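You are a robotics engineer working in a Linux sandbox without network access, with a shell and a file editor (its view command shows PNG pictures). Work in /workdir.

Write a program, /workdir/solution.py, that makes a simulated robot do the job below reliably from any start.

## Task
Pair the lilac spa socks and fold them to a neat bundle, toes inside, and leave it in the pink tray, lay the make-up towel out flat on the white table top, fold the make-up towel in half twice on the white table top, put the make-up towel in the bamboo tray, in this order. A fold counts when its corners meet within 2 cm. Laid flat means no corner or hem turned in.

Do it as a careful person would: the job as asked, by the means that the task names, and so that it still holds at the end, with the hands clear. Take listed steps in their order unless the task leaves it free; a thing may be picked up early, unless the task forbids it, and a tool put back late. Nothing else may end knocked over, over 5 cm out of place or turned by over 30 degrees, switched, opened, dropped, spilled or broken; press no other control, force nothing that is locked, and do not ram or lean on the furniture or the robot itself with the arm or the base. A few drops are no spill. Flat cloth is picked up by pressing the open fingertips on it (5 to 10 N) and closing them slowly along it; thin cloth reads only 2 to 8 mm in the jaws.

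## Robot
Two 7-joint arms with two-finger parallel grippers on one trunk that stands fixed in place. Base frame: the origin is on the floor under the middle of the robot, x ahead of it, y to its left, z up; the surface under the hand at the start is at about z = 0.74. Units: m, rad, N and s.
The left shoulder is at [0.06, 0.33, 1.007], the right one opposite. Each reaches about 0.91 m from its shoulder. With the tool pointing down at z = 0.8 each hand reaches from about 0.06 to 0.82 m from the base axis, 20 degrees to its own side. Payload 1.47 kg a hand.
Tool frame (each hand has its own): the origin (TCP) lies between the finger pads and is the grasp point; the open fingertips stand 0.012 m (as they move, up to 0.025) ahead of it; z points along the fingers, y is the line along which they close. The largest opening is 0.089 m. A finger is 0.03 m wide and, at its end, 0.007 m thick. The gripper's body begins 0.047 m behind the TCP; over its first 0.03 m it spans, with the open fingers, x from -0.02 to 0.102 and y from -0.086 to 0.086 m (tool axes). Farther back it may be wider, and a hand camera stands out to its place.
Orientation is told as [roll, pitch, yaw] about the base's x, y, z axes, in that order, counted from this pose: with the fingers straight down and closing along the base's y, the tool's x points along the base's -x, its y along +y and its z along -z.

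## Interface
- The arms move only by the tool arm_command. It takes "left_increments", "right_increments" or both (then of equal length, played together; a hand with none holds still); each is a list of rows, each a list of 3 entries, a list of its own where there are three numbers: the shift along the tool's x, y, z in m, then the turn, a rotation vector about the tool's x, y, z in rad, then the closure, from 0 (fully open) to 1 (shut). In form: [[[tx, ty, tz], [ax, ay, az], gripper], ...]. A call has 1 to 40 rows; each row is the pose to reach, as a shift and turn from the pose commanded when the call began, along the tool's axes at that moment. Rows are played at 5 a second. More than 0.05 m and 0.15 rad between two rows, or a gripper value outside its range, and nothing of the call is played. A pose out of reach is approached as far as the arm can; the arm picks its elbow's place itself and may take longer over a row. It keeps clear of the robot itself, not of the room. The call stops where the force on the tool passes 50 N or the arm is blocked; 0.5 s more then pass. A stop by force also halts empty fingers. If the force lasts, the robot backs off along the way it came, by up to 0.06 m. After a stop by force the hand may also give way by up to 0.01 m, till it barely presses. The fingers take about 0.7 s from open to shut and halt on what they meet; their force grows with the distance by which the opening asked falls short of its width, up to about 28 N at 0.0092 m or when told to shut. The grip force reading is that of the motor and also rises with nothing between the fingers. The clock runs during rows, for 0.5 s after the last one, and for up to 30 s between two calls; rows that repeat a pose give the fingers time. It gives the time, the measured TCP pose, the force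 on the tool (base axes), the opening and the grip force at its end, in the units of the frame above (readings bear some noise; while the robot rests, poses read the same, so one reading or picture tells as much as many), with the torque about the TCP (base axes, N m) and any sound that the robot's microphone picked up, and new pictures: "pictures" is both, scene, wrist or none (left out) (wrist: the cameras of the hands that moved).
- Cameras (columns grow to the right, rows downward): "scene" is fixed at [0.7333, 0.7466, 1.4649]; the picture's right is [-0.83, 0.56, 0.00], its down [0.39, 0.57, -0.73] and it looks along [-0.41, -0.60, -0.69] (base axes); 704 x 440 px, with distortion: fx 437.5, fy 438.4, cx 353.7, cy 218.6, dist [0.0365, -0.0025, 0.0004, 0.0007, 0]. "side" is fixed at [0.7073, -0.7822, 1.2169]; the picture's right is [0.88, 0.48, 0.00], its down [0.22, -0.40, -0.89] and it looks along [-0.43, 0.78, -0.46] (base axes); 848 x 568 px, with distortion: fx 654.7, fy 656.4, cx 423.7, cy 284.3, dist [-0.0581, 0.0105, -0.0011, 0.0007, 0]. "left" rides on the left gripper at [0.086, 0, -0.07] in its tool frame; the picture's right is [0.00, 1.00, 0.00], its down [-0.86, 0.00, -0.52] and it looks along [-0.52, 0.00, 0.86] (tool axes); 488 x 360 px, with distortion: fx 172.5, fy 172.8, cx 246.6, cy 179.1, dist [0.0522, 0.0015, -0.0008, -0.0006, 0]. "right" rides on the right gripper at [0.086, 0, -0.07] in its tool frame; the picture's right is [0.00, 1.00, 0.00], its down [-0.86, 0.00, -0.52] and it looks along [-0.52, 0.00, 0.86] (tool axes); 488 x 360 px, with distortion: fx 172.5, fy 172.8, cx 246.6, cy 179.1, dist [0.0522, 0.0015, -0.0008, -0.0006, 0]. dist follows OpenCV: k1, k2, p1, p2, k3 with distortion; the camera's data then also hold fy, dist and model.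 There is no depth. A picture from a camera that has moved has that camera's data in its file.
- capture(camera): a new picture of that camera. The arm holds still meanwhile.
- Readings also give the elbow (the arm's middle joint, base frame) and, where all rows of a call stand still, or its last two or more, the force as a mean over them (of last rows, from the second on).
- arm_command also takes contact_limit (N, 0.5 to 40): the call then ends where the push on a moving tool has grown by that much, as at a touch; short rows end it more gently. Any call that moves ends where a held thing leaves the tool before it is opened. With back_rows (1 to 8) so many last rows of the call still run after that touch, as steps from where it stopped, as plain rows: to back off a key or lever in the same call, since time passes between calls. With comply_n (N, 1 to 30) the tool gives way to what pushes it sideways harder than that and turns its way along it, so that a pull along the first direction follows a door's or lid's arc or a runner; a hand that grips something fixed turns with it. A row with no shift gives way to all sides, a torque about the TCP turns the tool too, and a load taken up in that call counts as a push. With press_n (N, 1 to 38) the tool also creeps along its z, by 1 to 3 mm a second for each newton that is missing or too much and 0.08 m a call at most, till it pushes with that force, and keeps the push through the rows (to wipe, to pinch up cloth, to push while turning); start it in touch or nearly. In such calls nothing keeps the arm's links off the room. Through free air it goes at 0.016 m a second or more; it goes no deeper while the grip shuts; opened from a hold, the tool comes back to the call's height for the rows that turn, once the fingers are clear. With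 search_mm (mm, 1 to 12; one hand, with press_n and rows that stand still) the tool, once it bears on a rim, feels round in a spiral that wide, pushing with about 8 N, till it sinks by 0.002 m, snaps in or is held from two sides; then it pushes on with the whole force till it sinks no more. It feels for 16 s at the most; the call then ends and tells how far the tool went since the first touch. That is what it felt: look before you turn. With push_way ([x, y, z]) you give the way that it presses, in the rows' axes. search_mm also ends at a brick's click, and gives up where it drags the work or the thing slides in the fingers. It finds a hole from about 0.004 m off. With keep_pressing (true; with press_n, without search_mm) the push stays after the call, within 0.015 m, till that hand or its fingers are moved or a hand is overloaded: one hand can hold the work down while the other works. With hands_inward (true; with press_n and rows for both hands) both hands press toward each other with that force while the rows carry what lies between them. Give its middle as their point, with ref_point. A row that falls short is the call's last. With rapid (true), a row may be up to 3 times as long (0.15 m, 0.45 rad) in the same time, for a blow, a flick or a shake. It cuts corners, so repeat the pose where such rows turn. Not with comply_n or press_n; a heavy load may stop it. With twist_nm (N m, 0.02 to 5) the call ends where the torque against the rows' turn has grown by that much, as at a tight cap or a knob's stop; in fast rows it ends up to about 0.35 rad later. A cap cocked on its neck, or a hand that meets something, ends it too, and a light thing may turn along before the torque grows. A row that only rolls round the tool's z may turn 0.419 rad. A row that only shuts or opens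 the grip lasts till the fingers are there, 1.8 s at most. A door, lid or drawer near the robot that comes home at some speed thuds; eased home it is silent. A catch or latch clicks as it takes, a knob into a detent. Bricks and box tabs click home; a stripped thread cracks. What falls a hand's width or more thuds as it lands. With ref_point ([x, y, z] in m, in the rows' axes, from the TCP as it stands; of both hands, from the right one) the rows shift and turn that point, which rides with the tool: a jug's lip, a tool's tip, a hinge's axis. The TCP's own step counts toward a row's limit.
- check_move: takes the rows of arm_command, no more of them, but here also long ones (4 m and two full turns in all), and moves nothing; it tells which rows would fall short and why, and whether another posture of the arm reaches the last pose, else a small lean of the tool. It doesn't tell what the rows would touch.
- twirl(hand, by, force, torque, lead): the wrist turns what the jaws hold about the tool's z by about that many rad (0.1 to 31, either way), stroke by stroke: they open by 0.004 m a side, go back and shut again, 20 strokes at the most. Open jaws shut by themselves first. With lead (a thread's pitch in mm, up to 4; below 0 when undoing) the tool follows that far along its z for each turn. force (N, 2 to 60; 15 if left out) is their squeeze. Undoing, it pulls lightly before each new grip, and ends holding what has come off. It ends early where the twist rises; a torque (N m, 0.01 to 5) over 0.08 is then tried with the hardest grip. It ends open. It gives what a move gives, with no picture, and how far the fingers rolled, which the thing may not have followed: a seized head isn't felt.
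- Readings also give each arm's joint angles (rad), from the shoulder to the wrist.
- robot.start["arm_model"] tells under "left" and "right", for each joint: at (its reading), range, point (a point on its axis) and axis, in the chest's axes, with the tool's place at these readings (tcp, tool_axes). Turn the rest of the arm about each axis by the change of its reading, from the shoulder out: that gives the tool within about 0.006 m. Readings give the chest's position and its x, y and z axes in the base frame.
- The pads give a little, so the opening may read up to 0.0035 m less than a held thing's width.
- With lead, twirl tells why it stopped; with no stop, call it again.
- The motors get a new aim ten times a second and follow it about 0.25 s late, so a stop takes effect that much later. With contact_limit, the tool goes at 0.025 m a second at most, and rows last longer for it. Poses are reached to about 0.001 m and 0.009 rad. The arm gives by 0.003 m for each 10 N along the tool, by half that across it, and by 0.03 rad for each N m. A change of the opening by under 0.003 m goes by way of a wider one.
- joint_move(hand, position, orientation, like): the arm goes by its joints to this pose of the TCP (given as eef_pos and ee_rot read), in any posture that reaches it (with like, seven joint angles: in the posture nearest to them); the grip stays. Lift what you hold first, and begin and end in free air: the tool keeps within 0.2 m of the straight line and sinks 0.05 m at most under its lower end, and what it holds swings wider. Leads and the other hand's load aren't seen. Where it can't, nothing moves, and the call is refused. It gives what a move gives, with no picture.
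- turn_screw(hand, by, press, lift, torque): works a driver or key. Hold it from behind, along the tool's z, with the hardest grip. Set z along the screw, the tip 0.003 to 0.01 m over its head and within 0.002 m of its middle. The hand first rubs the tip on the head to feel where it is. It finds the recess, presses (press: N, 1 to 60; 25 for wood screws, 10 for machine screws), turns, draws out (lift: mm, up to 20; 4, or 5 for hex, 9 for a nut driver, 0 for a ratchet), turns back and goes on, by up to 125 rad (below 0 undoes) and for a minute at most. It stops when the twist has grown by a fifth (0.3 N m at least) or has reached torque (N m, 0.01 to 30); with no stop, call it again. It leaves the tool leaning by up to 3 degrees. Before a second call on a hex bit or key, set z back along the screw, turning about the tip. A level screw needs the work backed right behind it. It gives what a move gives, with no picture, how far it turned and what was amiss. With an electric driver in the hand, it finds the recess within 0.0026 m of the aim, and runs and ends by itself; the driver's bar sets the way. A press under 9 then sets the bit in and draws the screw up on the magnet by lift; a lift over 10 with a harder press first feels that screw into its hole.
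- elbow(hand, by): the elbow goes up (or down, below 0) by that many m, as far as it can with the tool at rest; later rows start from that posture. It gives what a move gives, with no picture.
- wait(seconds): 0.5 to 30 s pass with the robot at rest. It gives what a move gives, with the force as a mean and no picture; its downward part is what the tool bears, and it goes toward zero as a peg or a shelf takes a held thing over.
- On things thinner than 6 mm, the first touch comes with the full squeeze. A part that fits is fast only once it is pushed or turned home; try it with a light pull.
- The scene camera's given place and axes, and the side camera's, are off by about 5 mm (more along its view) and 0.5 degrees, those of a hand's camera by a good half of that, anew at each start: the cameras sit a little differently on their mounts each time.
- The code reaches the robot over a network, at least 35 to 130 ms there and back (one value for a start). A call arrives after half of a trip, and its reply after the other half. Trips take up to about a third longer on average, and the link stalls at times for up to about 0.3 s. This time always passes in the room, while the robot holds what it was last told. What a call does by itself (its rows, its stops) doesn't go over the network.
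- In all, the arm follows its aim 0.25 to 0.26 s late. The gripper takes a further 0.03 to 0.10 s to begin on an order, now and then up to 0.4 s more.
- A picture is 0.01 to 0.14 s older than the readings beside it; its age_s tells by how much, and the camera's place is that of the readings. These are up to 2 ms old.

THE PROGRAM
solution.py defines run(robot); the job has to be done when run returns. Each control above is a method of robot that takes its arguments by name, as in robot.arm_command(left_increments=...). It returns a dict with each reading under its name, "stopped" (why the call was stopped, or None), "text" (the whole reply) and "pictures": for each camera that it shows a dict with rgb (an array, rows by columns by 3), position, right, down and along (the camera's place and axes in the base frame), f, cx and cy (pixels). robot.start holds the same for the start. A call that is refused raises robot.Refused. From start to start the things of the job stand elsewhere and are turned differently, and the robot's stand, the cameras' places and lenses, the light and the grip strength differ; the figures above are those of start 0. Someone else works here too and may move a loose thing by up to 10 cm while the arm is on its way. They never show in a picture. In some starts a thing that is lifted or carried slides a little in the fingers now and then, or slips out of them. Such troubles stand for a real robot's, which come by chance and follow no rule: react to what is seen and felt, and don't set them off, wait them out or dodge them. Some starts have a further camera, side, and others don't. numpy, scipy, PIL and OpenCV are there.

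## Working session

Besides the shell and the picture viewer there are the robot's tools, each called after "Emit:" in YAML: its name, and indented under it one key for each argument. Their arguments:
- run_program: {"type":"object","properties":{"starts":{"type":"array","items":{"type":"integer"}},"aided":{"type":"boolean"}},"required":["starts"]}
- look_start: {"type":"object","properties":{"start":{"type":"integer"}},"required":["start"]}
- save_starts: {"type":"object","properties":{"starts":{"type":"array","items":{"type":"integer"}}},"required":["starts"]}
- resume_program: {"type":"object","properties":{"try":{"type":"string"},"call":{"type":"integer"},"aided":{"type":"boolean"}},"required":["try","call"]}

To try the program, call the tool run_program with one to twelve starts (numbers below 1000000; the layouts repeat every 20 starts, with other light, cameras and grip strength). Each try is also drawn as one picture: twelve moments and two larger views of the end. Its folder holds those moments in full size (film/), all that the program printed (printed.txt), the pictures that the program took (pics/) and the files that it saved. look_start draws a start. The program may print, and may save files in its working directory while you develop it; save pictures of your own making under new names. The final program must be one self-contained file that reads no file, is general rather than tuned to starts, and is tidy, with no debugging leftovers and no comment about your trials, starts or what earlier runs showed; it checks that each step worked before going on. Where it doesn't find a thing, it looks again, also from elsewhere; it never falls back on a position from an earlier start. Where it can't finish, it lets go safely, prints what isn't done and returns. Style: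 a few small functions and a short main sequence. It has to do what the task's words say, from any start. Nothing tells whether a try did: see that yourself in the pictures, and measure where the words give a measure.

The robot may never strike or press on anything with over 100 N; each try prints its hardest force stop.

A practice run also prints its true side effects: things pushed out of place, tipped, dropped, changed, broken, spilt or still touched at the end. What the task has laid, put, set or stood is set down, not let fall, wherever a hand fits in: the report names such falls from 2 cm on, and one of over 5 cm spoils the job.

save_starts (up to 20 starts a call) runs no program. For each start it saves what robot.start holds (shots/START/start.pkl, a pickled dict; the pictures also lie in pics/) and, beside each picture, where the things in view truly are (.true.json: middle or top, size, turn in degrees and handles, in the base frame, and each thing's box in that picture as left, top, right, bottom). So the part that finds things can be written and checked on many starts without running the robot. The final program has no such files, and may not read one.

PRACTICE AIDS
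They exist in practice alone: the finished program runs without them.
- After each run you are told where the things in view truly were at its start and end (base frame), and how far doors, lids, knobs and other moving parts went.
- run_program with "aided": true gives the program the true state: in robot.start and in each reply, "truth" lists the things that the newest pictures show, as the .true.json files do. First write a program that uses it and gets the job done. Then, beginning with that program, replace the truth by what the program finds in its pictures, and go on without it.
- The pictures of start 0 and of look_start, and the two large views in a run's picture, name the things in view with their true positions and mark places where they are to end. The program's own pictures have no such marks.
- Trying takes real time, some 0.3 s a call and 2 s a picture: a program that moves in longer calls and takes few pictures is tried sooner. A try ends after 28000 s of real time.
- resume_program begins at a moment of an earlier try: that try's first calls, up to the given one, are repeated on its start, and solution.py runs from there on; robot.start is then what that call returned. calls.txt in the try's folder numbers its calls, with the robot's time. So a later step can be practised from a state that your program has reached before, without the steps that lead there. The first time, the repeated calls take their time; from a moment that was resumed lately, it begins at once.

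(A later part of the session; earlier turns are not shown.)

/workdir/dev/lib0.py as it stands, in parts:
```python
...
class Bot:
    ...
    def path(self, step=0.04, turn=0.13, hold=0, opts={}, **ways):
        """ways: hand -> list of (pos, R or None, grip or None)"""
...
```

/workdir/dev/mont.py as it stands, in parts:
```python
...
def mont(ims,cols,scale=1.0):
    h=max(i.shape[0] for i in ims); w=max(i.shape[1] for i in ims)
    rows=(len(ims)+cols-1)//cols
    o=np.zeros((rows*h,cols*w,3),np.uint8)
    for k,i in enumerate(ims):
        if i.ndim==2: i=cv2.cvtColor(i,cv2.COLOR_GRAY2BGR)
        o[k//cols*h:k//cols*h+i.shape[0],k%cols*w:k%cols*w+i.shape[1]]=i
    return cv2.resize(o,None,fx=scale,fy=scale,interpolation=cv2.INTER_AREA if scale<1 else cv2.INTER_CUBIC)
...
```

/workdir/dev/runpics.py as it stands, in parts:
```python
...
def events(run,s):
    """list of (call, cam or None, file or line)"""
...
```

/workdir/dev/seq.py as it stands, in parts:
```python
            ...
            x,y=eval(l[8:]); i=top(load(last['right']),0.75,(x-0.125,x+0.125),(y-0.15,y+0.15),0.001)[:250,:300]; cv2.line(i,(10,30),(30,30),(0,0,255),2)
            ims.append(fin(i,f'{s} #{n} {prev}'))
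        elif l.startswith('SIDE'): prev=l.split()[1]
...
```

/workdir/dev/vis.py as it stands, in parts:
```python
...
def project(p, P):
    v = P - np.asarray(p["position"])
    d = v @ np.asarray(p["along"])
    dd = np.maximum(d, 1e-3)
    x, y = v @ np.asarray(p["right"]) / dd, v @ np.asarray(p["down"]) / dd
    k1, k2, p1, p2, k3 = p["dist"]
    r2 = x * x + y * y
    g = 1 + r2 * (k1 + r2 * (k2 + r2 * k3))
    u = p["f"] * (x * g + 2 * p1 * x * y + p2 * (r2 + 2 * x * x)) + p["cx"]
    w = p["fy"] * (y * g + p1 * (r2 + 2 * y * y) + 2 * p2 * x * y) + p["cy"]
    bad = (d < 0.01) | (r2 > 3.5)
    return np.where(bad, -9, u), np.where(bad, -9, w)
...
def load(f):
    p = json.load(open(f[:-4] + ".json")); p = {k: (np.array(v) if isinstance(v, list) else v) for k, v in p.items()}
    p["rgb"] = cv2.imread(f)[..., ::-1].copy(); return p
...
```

View /workdir/dev/a.png

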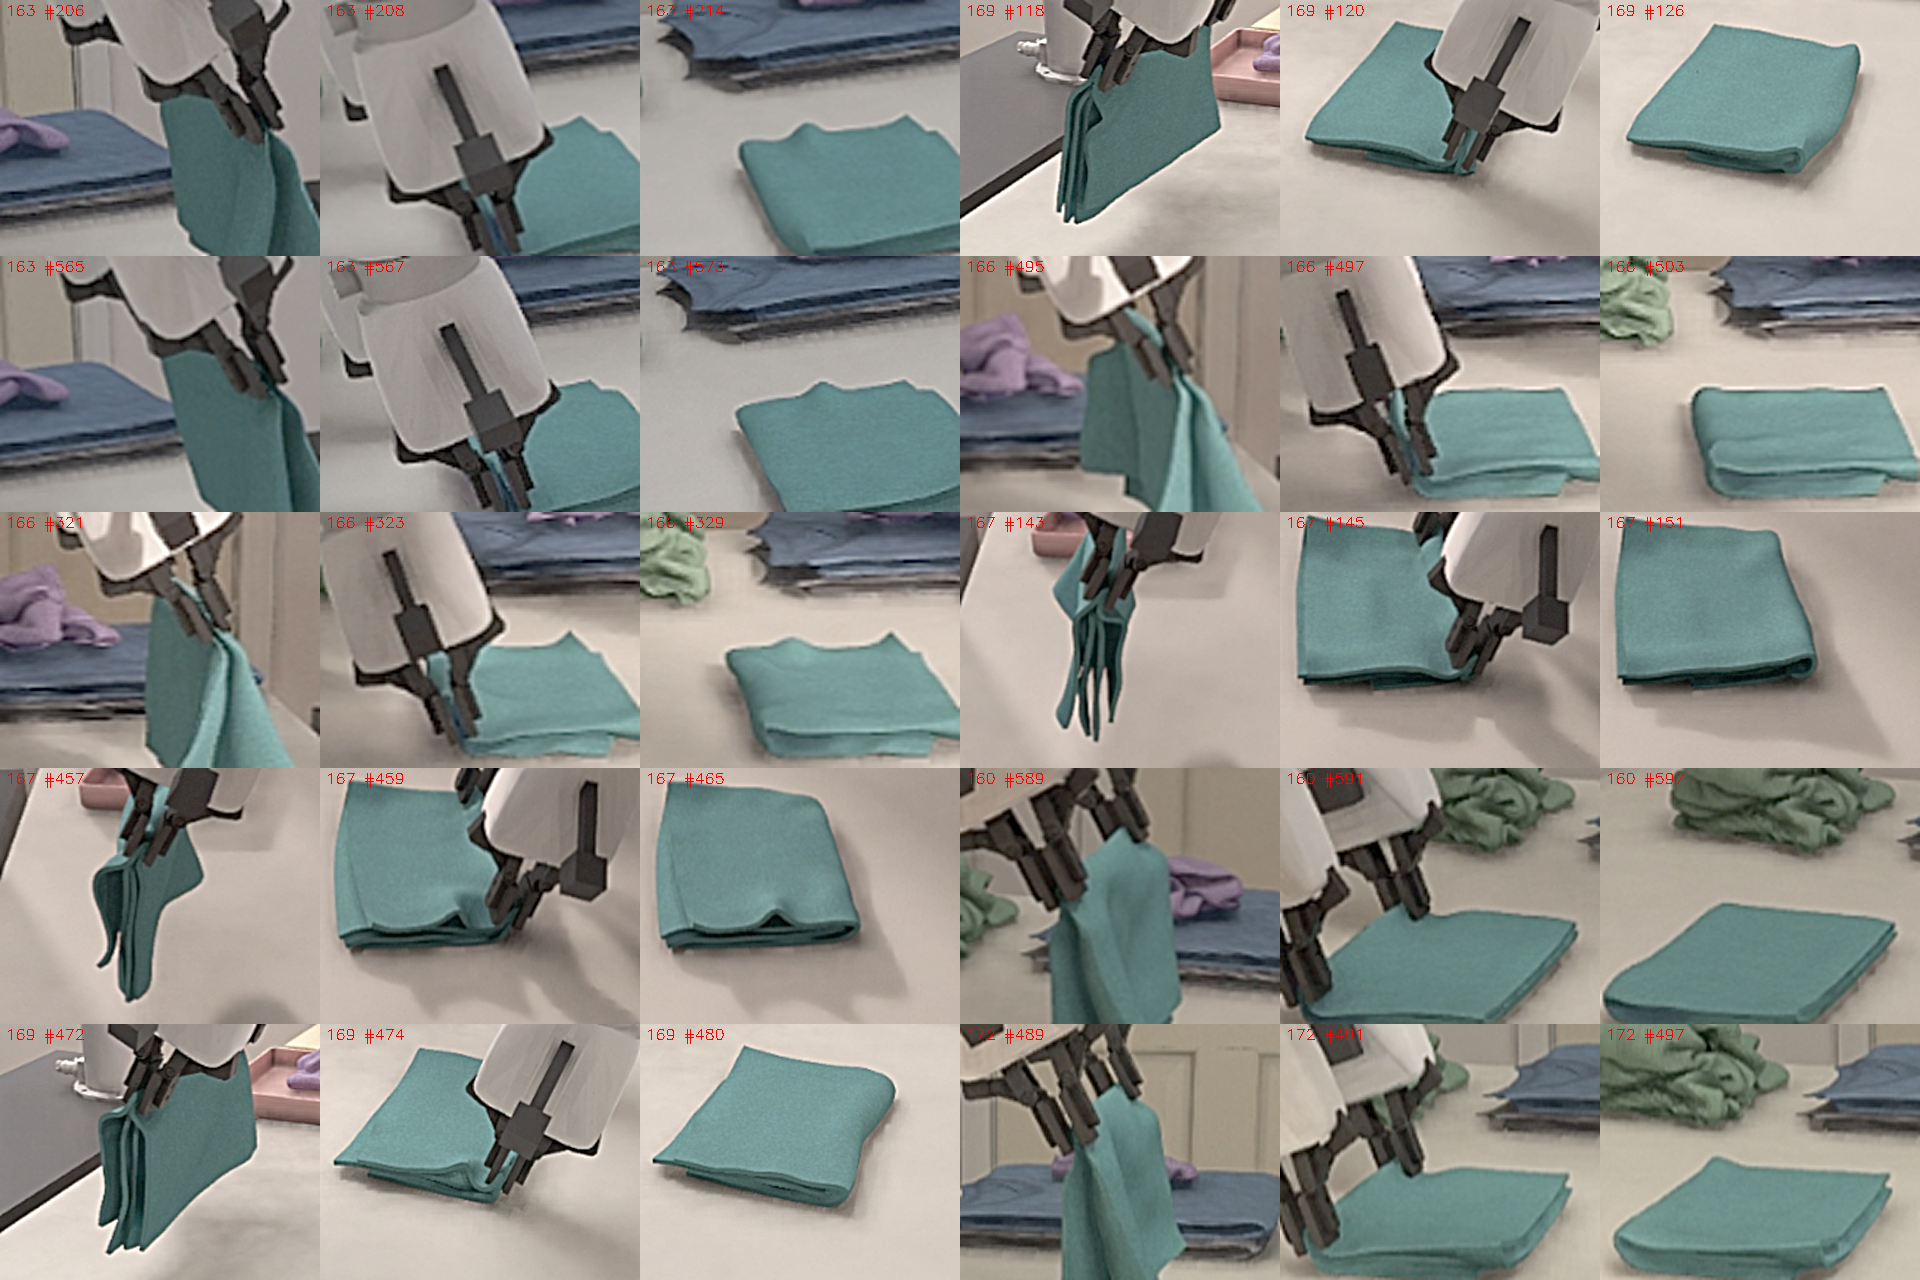

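```bash
cd /workdir; cat > dev/sd.py <<'EOF'
# sd.py run cols fresh|all starts... : side picture of the pack at each inspection
import sys,re; sys.path.insert(0,'/workdir/dev')
from vis import *; from mont import mont; from runpics import *
run=sys.argv[1]; ims=[]
for s in sys.argv[4:]:
    last={}; prev='fresh'
    for n,c,l in events(run,s):
        if c: last[c]=l
        elif l.startswith('PLY'): prev='fresh'
        elif l.startswith('SIDE'): prev=l.split()[1]
        elif l.startswith('INSPECT') and (prev=='fresh')==(sys.argv[3]=='fresh'):
            p=load(last['side']); P=np.array([*eval(l[8:]),0.745]); u,v=project(p,P); r=int(0.15*p['f']/np.linalg.norm(P-p['position']))
            i=cv2.getRectSubPix(np.ascontiguousarray(p['rgb'][...,::-1]),(2*r,int(1.2*r)),(float(u),float(v)))
            i=cv2.resize(i,(480,288),interpolation=cv2.INTER_CUBIC); i=(255*(i/255.)**0.55).astype('u1'); i=cv2.addWeighted(i,2,cv2.GaussianBlur(i,(0,0),3),-1,0); cv2.putText(i,f'{s} #{n} {prev}',(5,15),0,0.5,(0,0,255),1); ims.append(i)
cv2.imwrite('/workdir/dev/a.png',mont(ims,int(sys.argv[2])))
EOF
python dev/sd.py 017 4 fresh 162 166 174 177 167 160 163 165 169 172
```

```text
(no output)
```

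View /workdir/dev/a.png

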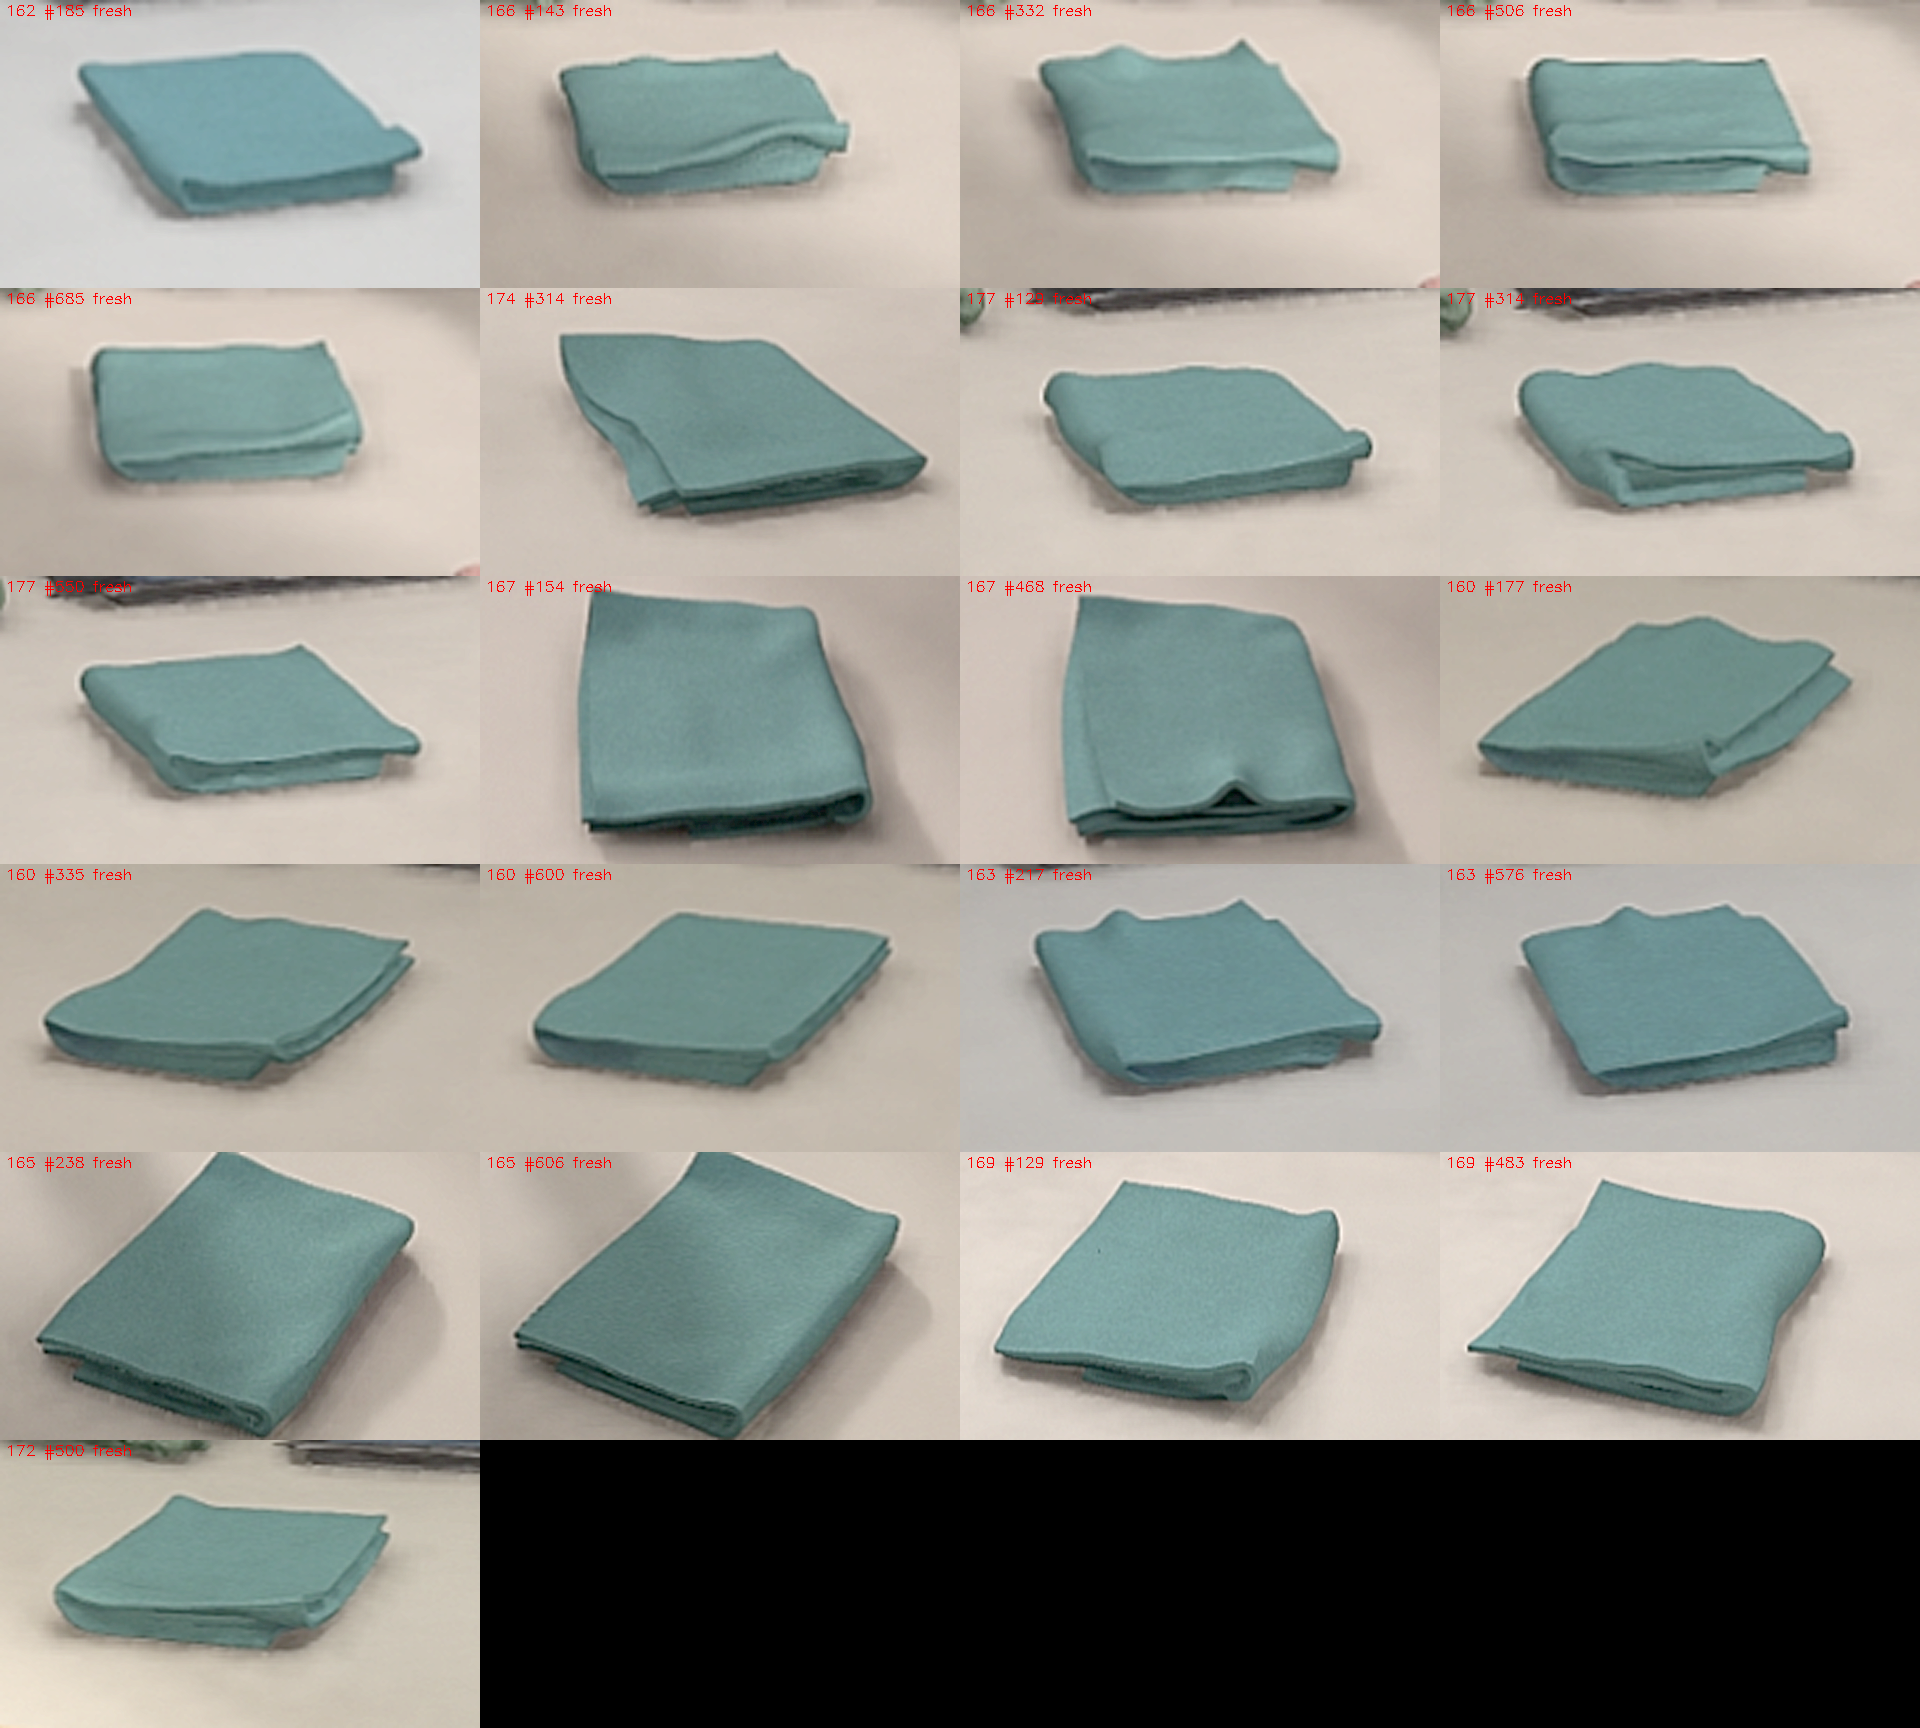

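```bash
cd /workdir; cat > dev/sd15.py <<'EOF'
import sys,re; sys.path.insert(0,'/workdir/dev')
from vis import *; from mont import mont; from runpics import *
run='015'; ims=[]
def fin(i,t):
    i=cv2.resize(i,(480,288),interpolation=cv2.INTER_CUBIC); i=(255*(i/255.)**0.55).astype('u1'); i=cv2.addWeighted(i,2,cv2.GaussianBlur(i,(0,0),3),-1,0); cv2.putText(i,t,(5,15),0,0.5,(0,0,255),1); return i
for s in '146 151 153 154 157 159 155 141'.split():
    last={}; on=False
    for n,c,l in events(run,s):
        if c:
            last[c]=l
            if on and c in('side','scene'):
                p=load(l); P=np.array([*pt,0.745]); P[1]+=0.1; P[0]=(P[0]+0.5)/2; u,v=project(p,P); r=int(0.17*p['f']/np.linalg.norm(P-p['position']))
                ims.append(fin(cv2.getRectSubPix(np.ascontiguousarray(p['rgb'][...,::-1]),(2*r,int(1.2*r)),(float(u),float(v))),f'{s} #{n}')); break
        elif l.startswith('OBLIQUE'): pt=eval(l[8:]); ob=last['right']
        elif l.startswith('SIDE'):
            on=True; p=load(ob); u,v=project(p,np.array([*pt,0.745]))
            ims.append(fin(cv2.getRectSubPix(np.ascontiguousarray(p['rgb'][...,::-1]),(200,120),(float(u),float(v))),f'{s} #{n}'))
cv2.imwrite('/workdir/dev/a.png',mont(ims,4))
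EOF
python dev/sd15.py
```

```text
(no output)
```

View /workdir/dev/a.png

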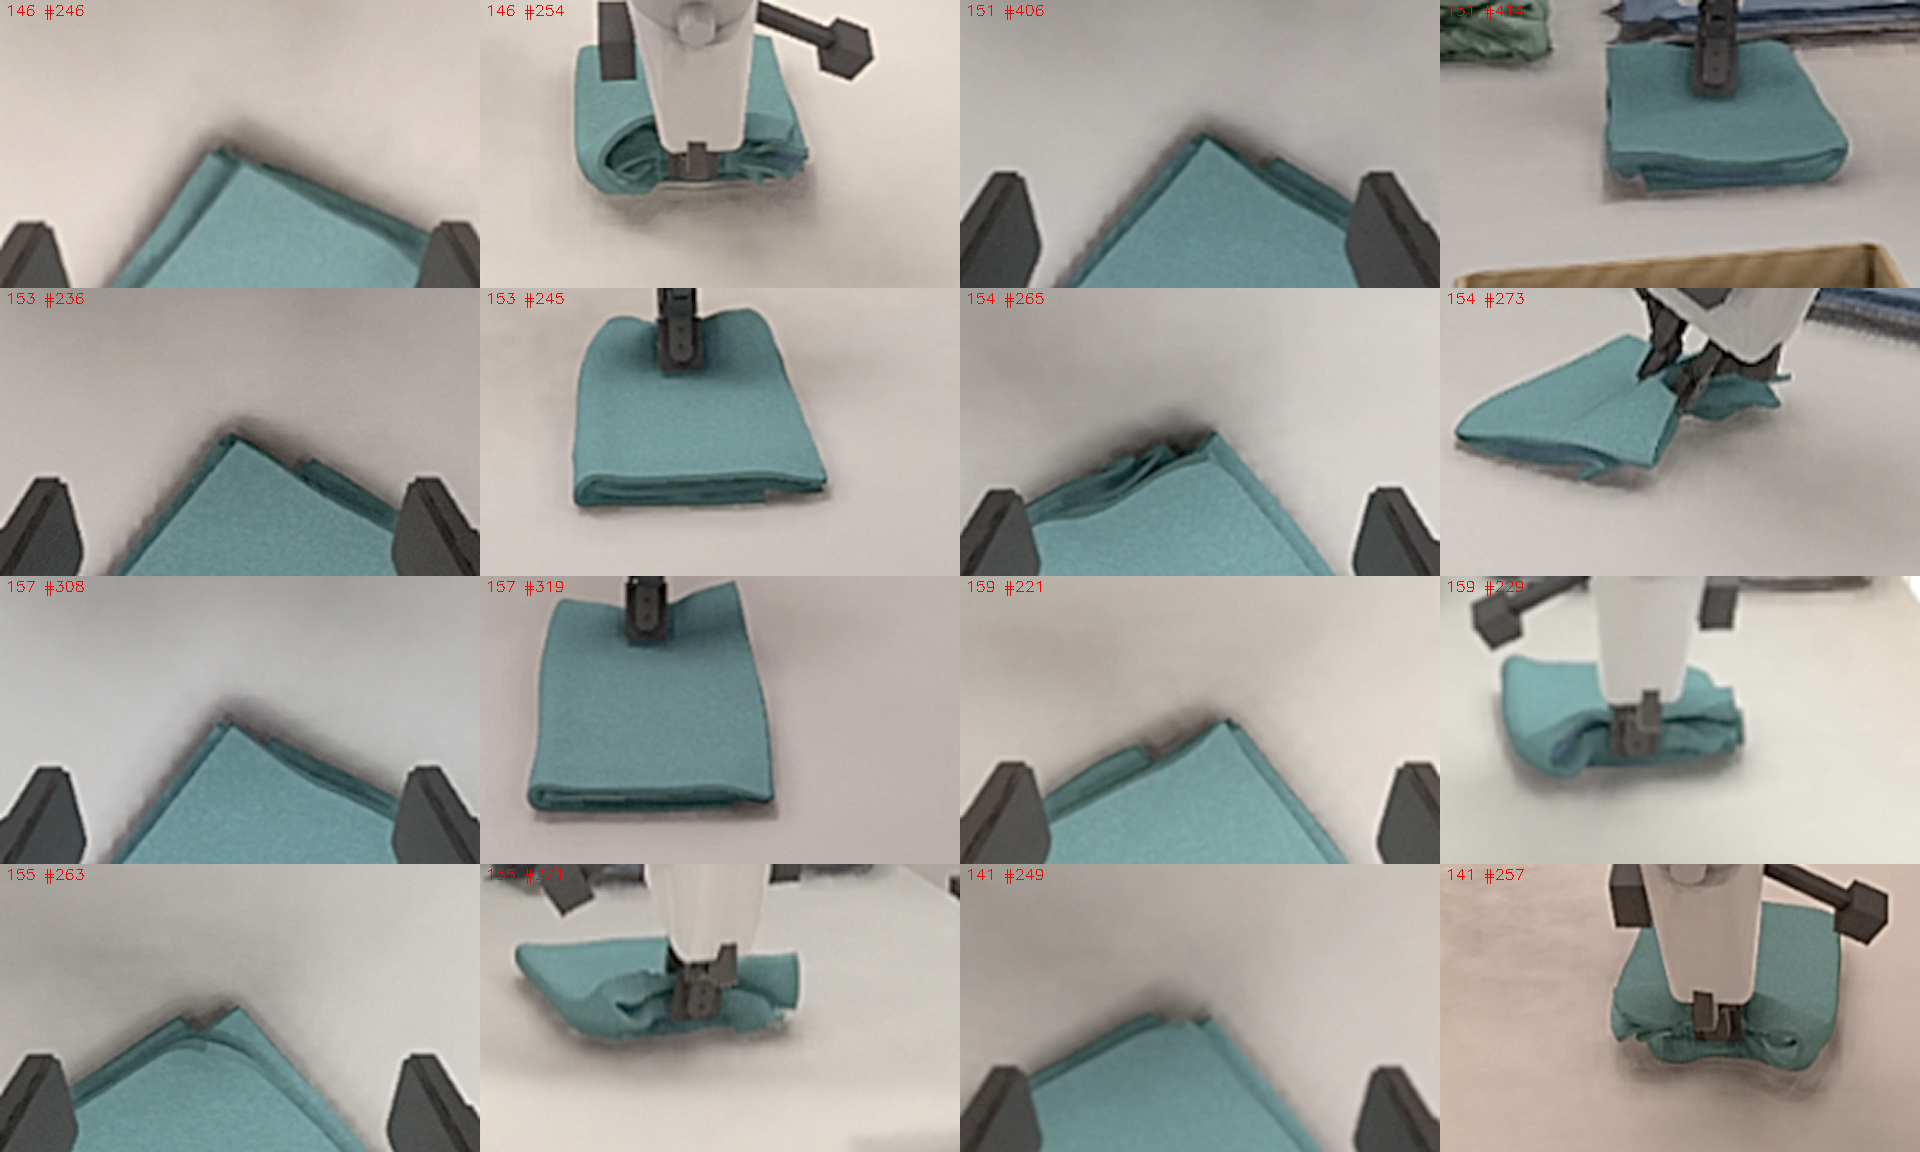

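```bash
cd /workdir; ls runs | sed 's/_start.*//' | uniq -c | tr '\n' ' '; for d in 2 3 4 5; do echo "--- src$d"; grep -n "^def " old/src$d/h_towel.py | tr '\n' ' '; echo; done; sed -n '/^def fold_in_half/,/^def towel_job/p' old/src3/h_towel.py; sed -n '/^def halve/,/^def towel_job/p' old/src3/h_towel.py; for r in 012 013 014; do for d in runs/${r}_start*; do echo -n "$d: "; grep '^LOOK' $d/log.txt | awk '$5>0.19 && $5<0.31 && $6<0.26 && $7>0.7 && $4>0.028 && $4<0.07 && $3>0 {printf "%s:%s,%s,%s,%s ", $2,$3,$5,$6,$7}' | cut -c1-200; echo; done; done
```

```text
      1 002       2 003       2 004       6 005      10 006       8 007       6 008      10 009      12 010      12 011      12 012      12 013       1 014      12 015      12 017 --- src2
3:def flat_corners(mask): 14:def spread(arms, room, points, yaws): 24:def lay_flat(arms, room, offsets, trailing): 31:def spread_by(arms, mask, room, pair): 41:def open_out(arms, mask, taken, room, in_middle): 60:def flatten(arms, table, mask, tries): 75:def fold_lengthwise(arms, mask, found): 89:def fold_across(arms, mask, strip): 96:def stow_towel(arms, mask, pack): 120:def towel_job(arms): 
--- src3
3:def flat_corners(mask): 14:def spread(arms, room, points, yaws): 24:def lay_flat(arms, room, offsets, trailing): 31:def spread_by(arms, mask, room, pair): 41:def open_out(arms, mask, taken, room, in_middle): 60:def flatten(arms, table, mask, tries): 75:def fold_lengthwise(arms, mask, found): 89:def fold_across(arms, mask, strip): 96:def stow_towel(arms, mask, pack): 120:def towel_job(arms): 
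--- src4
3:def flat_corners(mask): 14:def upper_hem(table, mask): 31:def spread_by(arms, mask, room, one, two, inward): 48:def open_out(arms, mask, taken, room, in_middle): 58:def flatten(arms, table, mask, tries): 74:def fold_away(arms, mask, patch, deep, thick): 86:def fold_hanging(arms, mask, patch, hands): 102:def towel_job(arms, variant="3s"): 
--- src5
3:def flat_corners(mask): 14:def upper_hem(table, mask): 31:def spread_by(arms, mask, room, one, two, inward): 53:def open_out(arms, mask, taken, room, in_middle): 63:def flatten(arms, table, mask, tries): 79:def middles(patch, axis): 85:def sight_middles(arms, centre, axis): 98:def fold_hanging(arms, mask, patch, onward, opening): 114:def inspect(arms, patch): 121:def towel_job(arms): 
runs/012_start101: 
runs/012_start102: 287:2,0.246,0.162,0.93 

runs/012_start104: 212:2,0.242,0.179,0.78 

runs/012_start107: 
runs/012_start108: 229:2,0.291,0.164,0.74 

runs/012_start109: 
runs/012_start110: 
runs/012_start111: 
runs/012_start113: 
runs/012_start115: 
runs/012_start118: 
runs/012_start119: 201:1,0.293,0.227,0.97 224:2,0.229,0.162,0.93 238:2,0.231,0.161,0.93 252:2,0.225,0.165,0.93 266:2,0.226,0.164,0.94 280:2,0.225,0.165,0.94 294:2,0.225,0.164,0.94 308:2,0.228,0.162,0.94 322:2,0.225,0.16

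runs/013_start120: 145:1,0.293,0.23,0.97 

runs/013_start122: 186:1,0.297,0.23,0.97 207:2,0.294,0.233,0.92 233:2,0.235,0.163,0.95 

runs/013_start123: 171:1,0.3,0.234,0.97 201:2,0.232,0.168,0.96 

runs/013_start124: 
runs/013_start125: 291:1,0.304,0.226,0.98 

runs/013_start126: 181:1,0.294,0.232,0.98 212:2,0.232,0.16,0.98 

runs/013_start127: 304:1,0.294,0.235,0.97 335:2,0.233,0.159,0.97 

runs/013_start128: 146:1,0.294,0.226,0.98 

runs/013_start129: 146:1,0.298,0.227,0.97 167:2,0.297,0.229,0.9 196:2,0.237,0.171,0.86 

runs/013_start132: 179:2,0.23,0.168,0.93 

runs/013_start137: 169:1,0.296,0.232,0.98 190:2,0.293,0.236,0.9 218:2,0.27,0.248,0.72 

runs/013_start139: 157:1,0.297,0.23,0.97 189:2,0.25,0.217,0.77 274:1,0.293,0.223,0.96 

runs/014_start126: 
```

```bash
cd /workdir; cat > dev/ob1.py <<'EOF'
import sys,re; sys.path.insert(0,'/workdir/dev')
from vis import *; from mont import mont; from runpics import *
run='015'; ims=[]
def fin(i,t):
    i=cv2.resize(i,(320,224),interpolation=cv2.INTER_CUBIC); i=(255*(i/255.)**0.55).astype('u1'); i=cv2.addWeighted(i,2,cv2.GaussianBlur(i,(0,0),3),-1,0); cv2.putText(i,t,(5,15),0,0.5,(0,0,255),1); return i
for s in '146 151 153 154 157 159 155 141 142 150 140 145'.split():
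    last={}; k=0
    for n,c,l in events(run,s):
        if c: last[c]=l
        elif l.startswith('OBLIQUE') and k<2:
            k+=1; pt=eval(l[8:]); p=load(last['right']); u,v=project(p,np.array([*pt,0.745]))
            ims.append(fin(cv2.getRectSubPix(np.ascontiguousarray(p['rgb'][...,::-1]),(130,91),(float(u),float(v)+15)),f'{s} #{n}'))
cv2.imwrite('/workdir/dev/a.png',mont(ims,6))
EOF
python dev/ob1.py
```

```text
(no output)
```

View /workdir/dev/a.png

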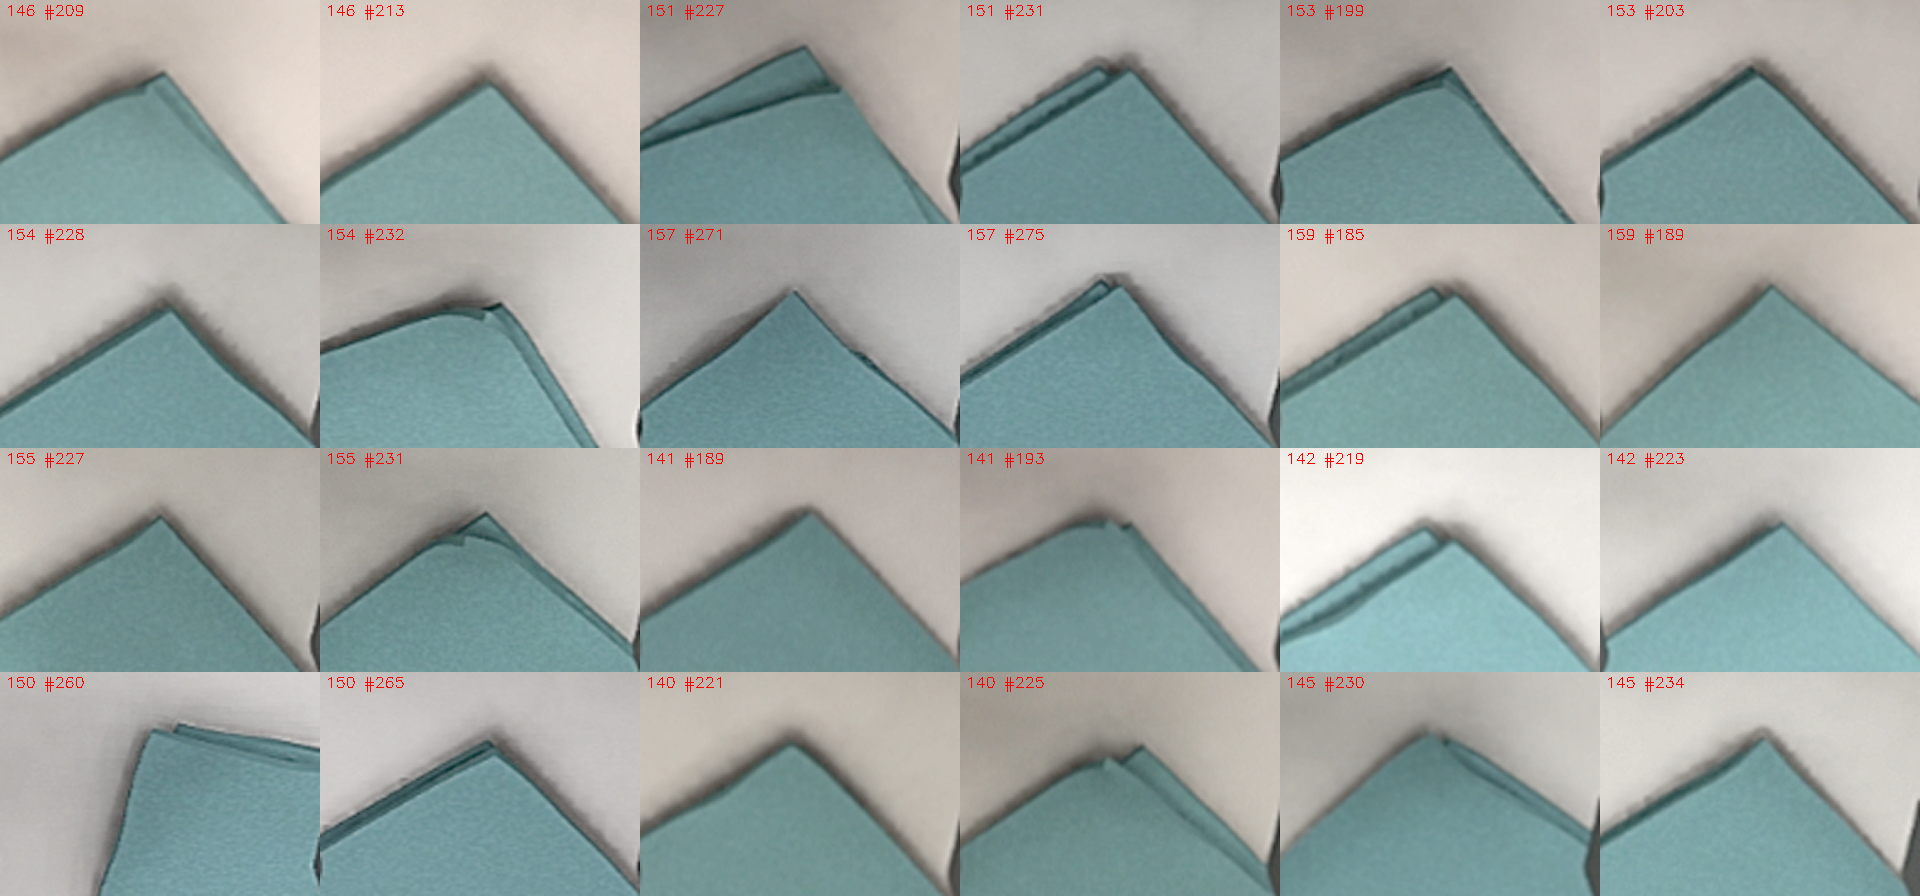

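```bash
cd /workdir; ls; ls src dev old; wc -l src/*; ls -d */ | head -50
```

```text
__pycache__
dev
old
pics
runs
shots
solution.py
src
start0
dev:
a.png
b.png
cp.py
crop.py
dbg.py
e1.py
e2.py
e3.py
e4.py
e5.py
e6.py
e7.py
ed.py
f2.py
f2p.py
fin.py
fl.py
full.py
grips.py
insp.py
insp2.py
kin.py
lg.py
lib.py
lib0.py
lk.py
lk2.py
looks.py
m0.png
m12.png
m18.png
m6.png
mix.py
mk.sh
mock.py
mont.py
ob1.py
pm.py
res.py
runpics.py
sd.py
sd15.py
sel.py
seq.py
socks.py
sum.sh
t_cal.py
t_fit.py
t_flat.py
t_hem.py
t_ik.py
t_mock.py
t_plan.py
t_q6.py
t_reach.py
t_sock.py
t_sock2.py
t_sock3.py
t_tray.py
tops.py
tow.py
var.py
vis.py
xc.py

old:
src1
src2
src3
src4
src5
src6

src:
a_head.py
b_geo.py
c_see.py
d_sock_see.py
e_arms.py
f_cloth.py
g_socks.py
h_towel.py
i_main.py
   32 src/a_head.py
   54 src/b_geo.py
  240 src/c_see.py
  117 src/d_sock_see.py
  125 src/e_arms.py
  377 src/f_cloth.py
  176 src/g_socks.py
  153 src/h_towel.py
   10 src/i_main.py
 1284 total
__pycache__/
dev/
old/
pics/
runs/
shots/
src/
start0/
```

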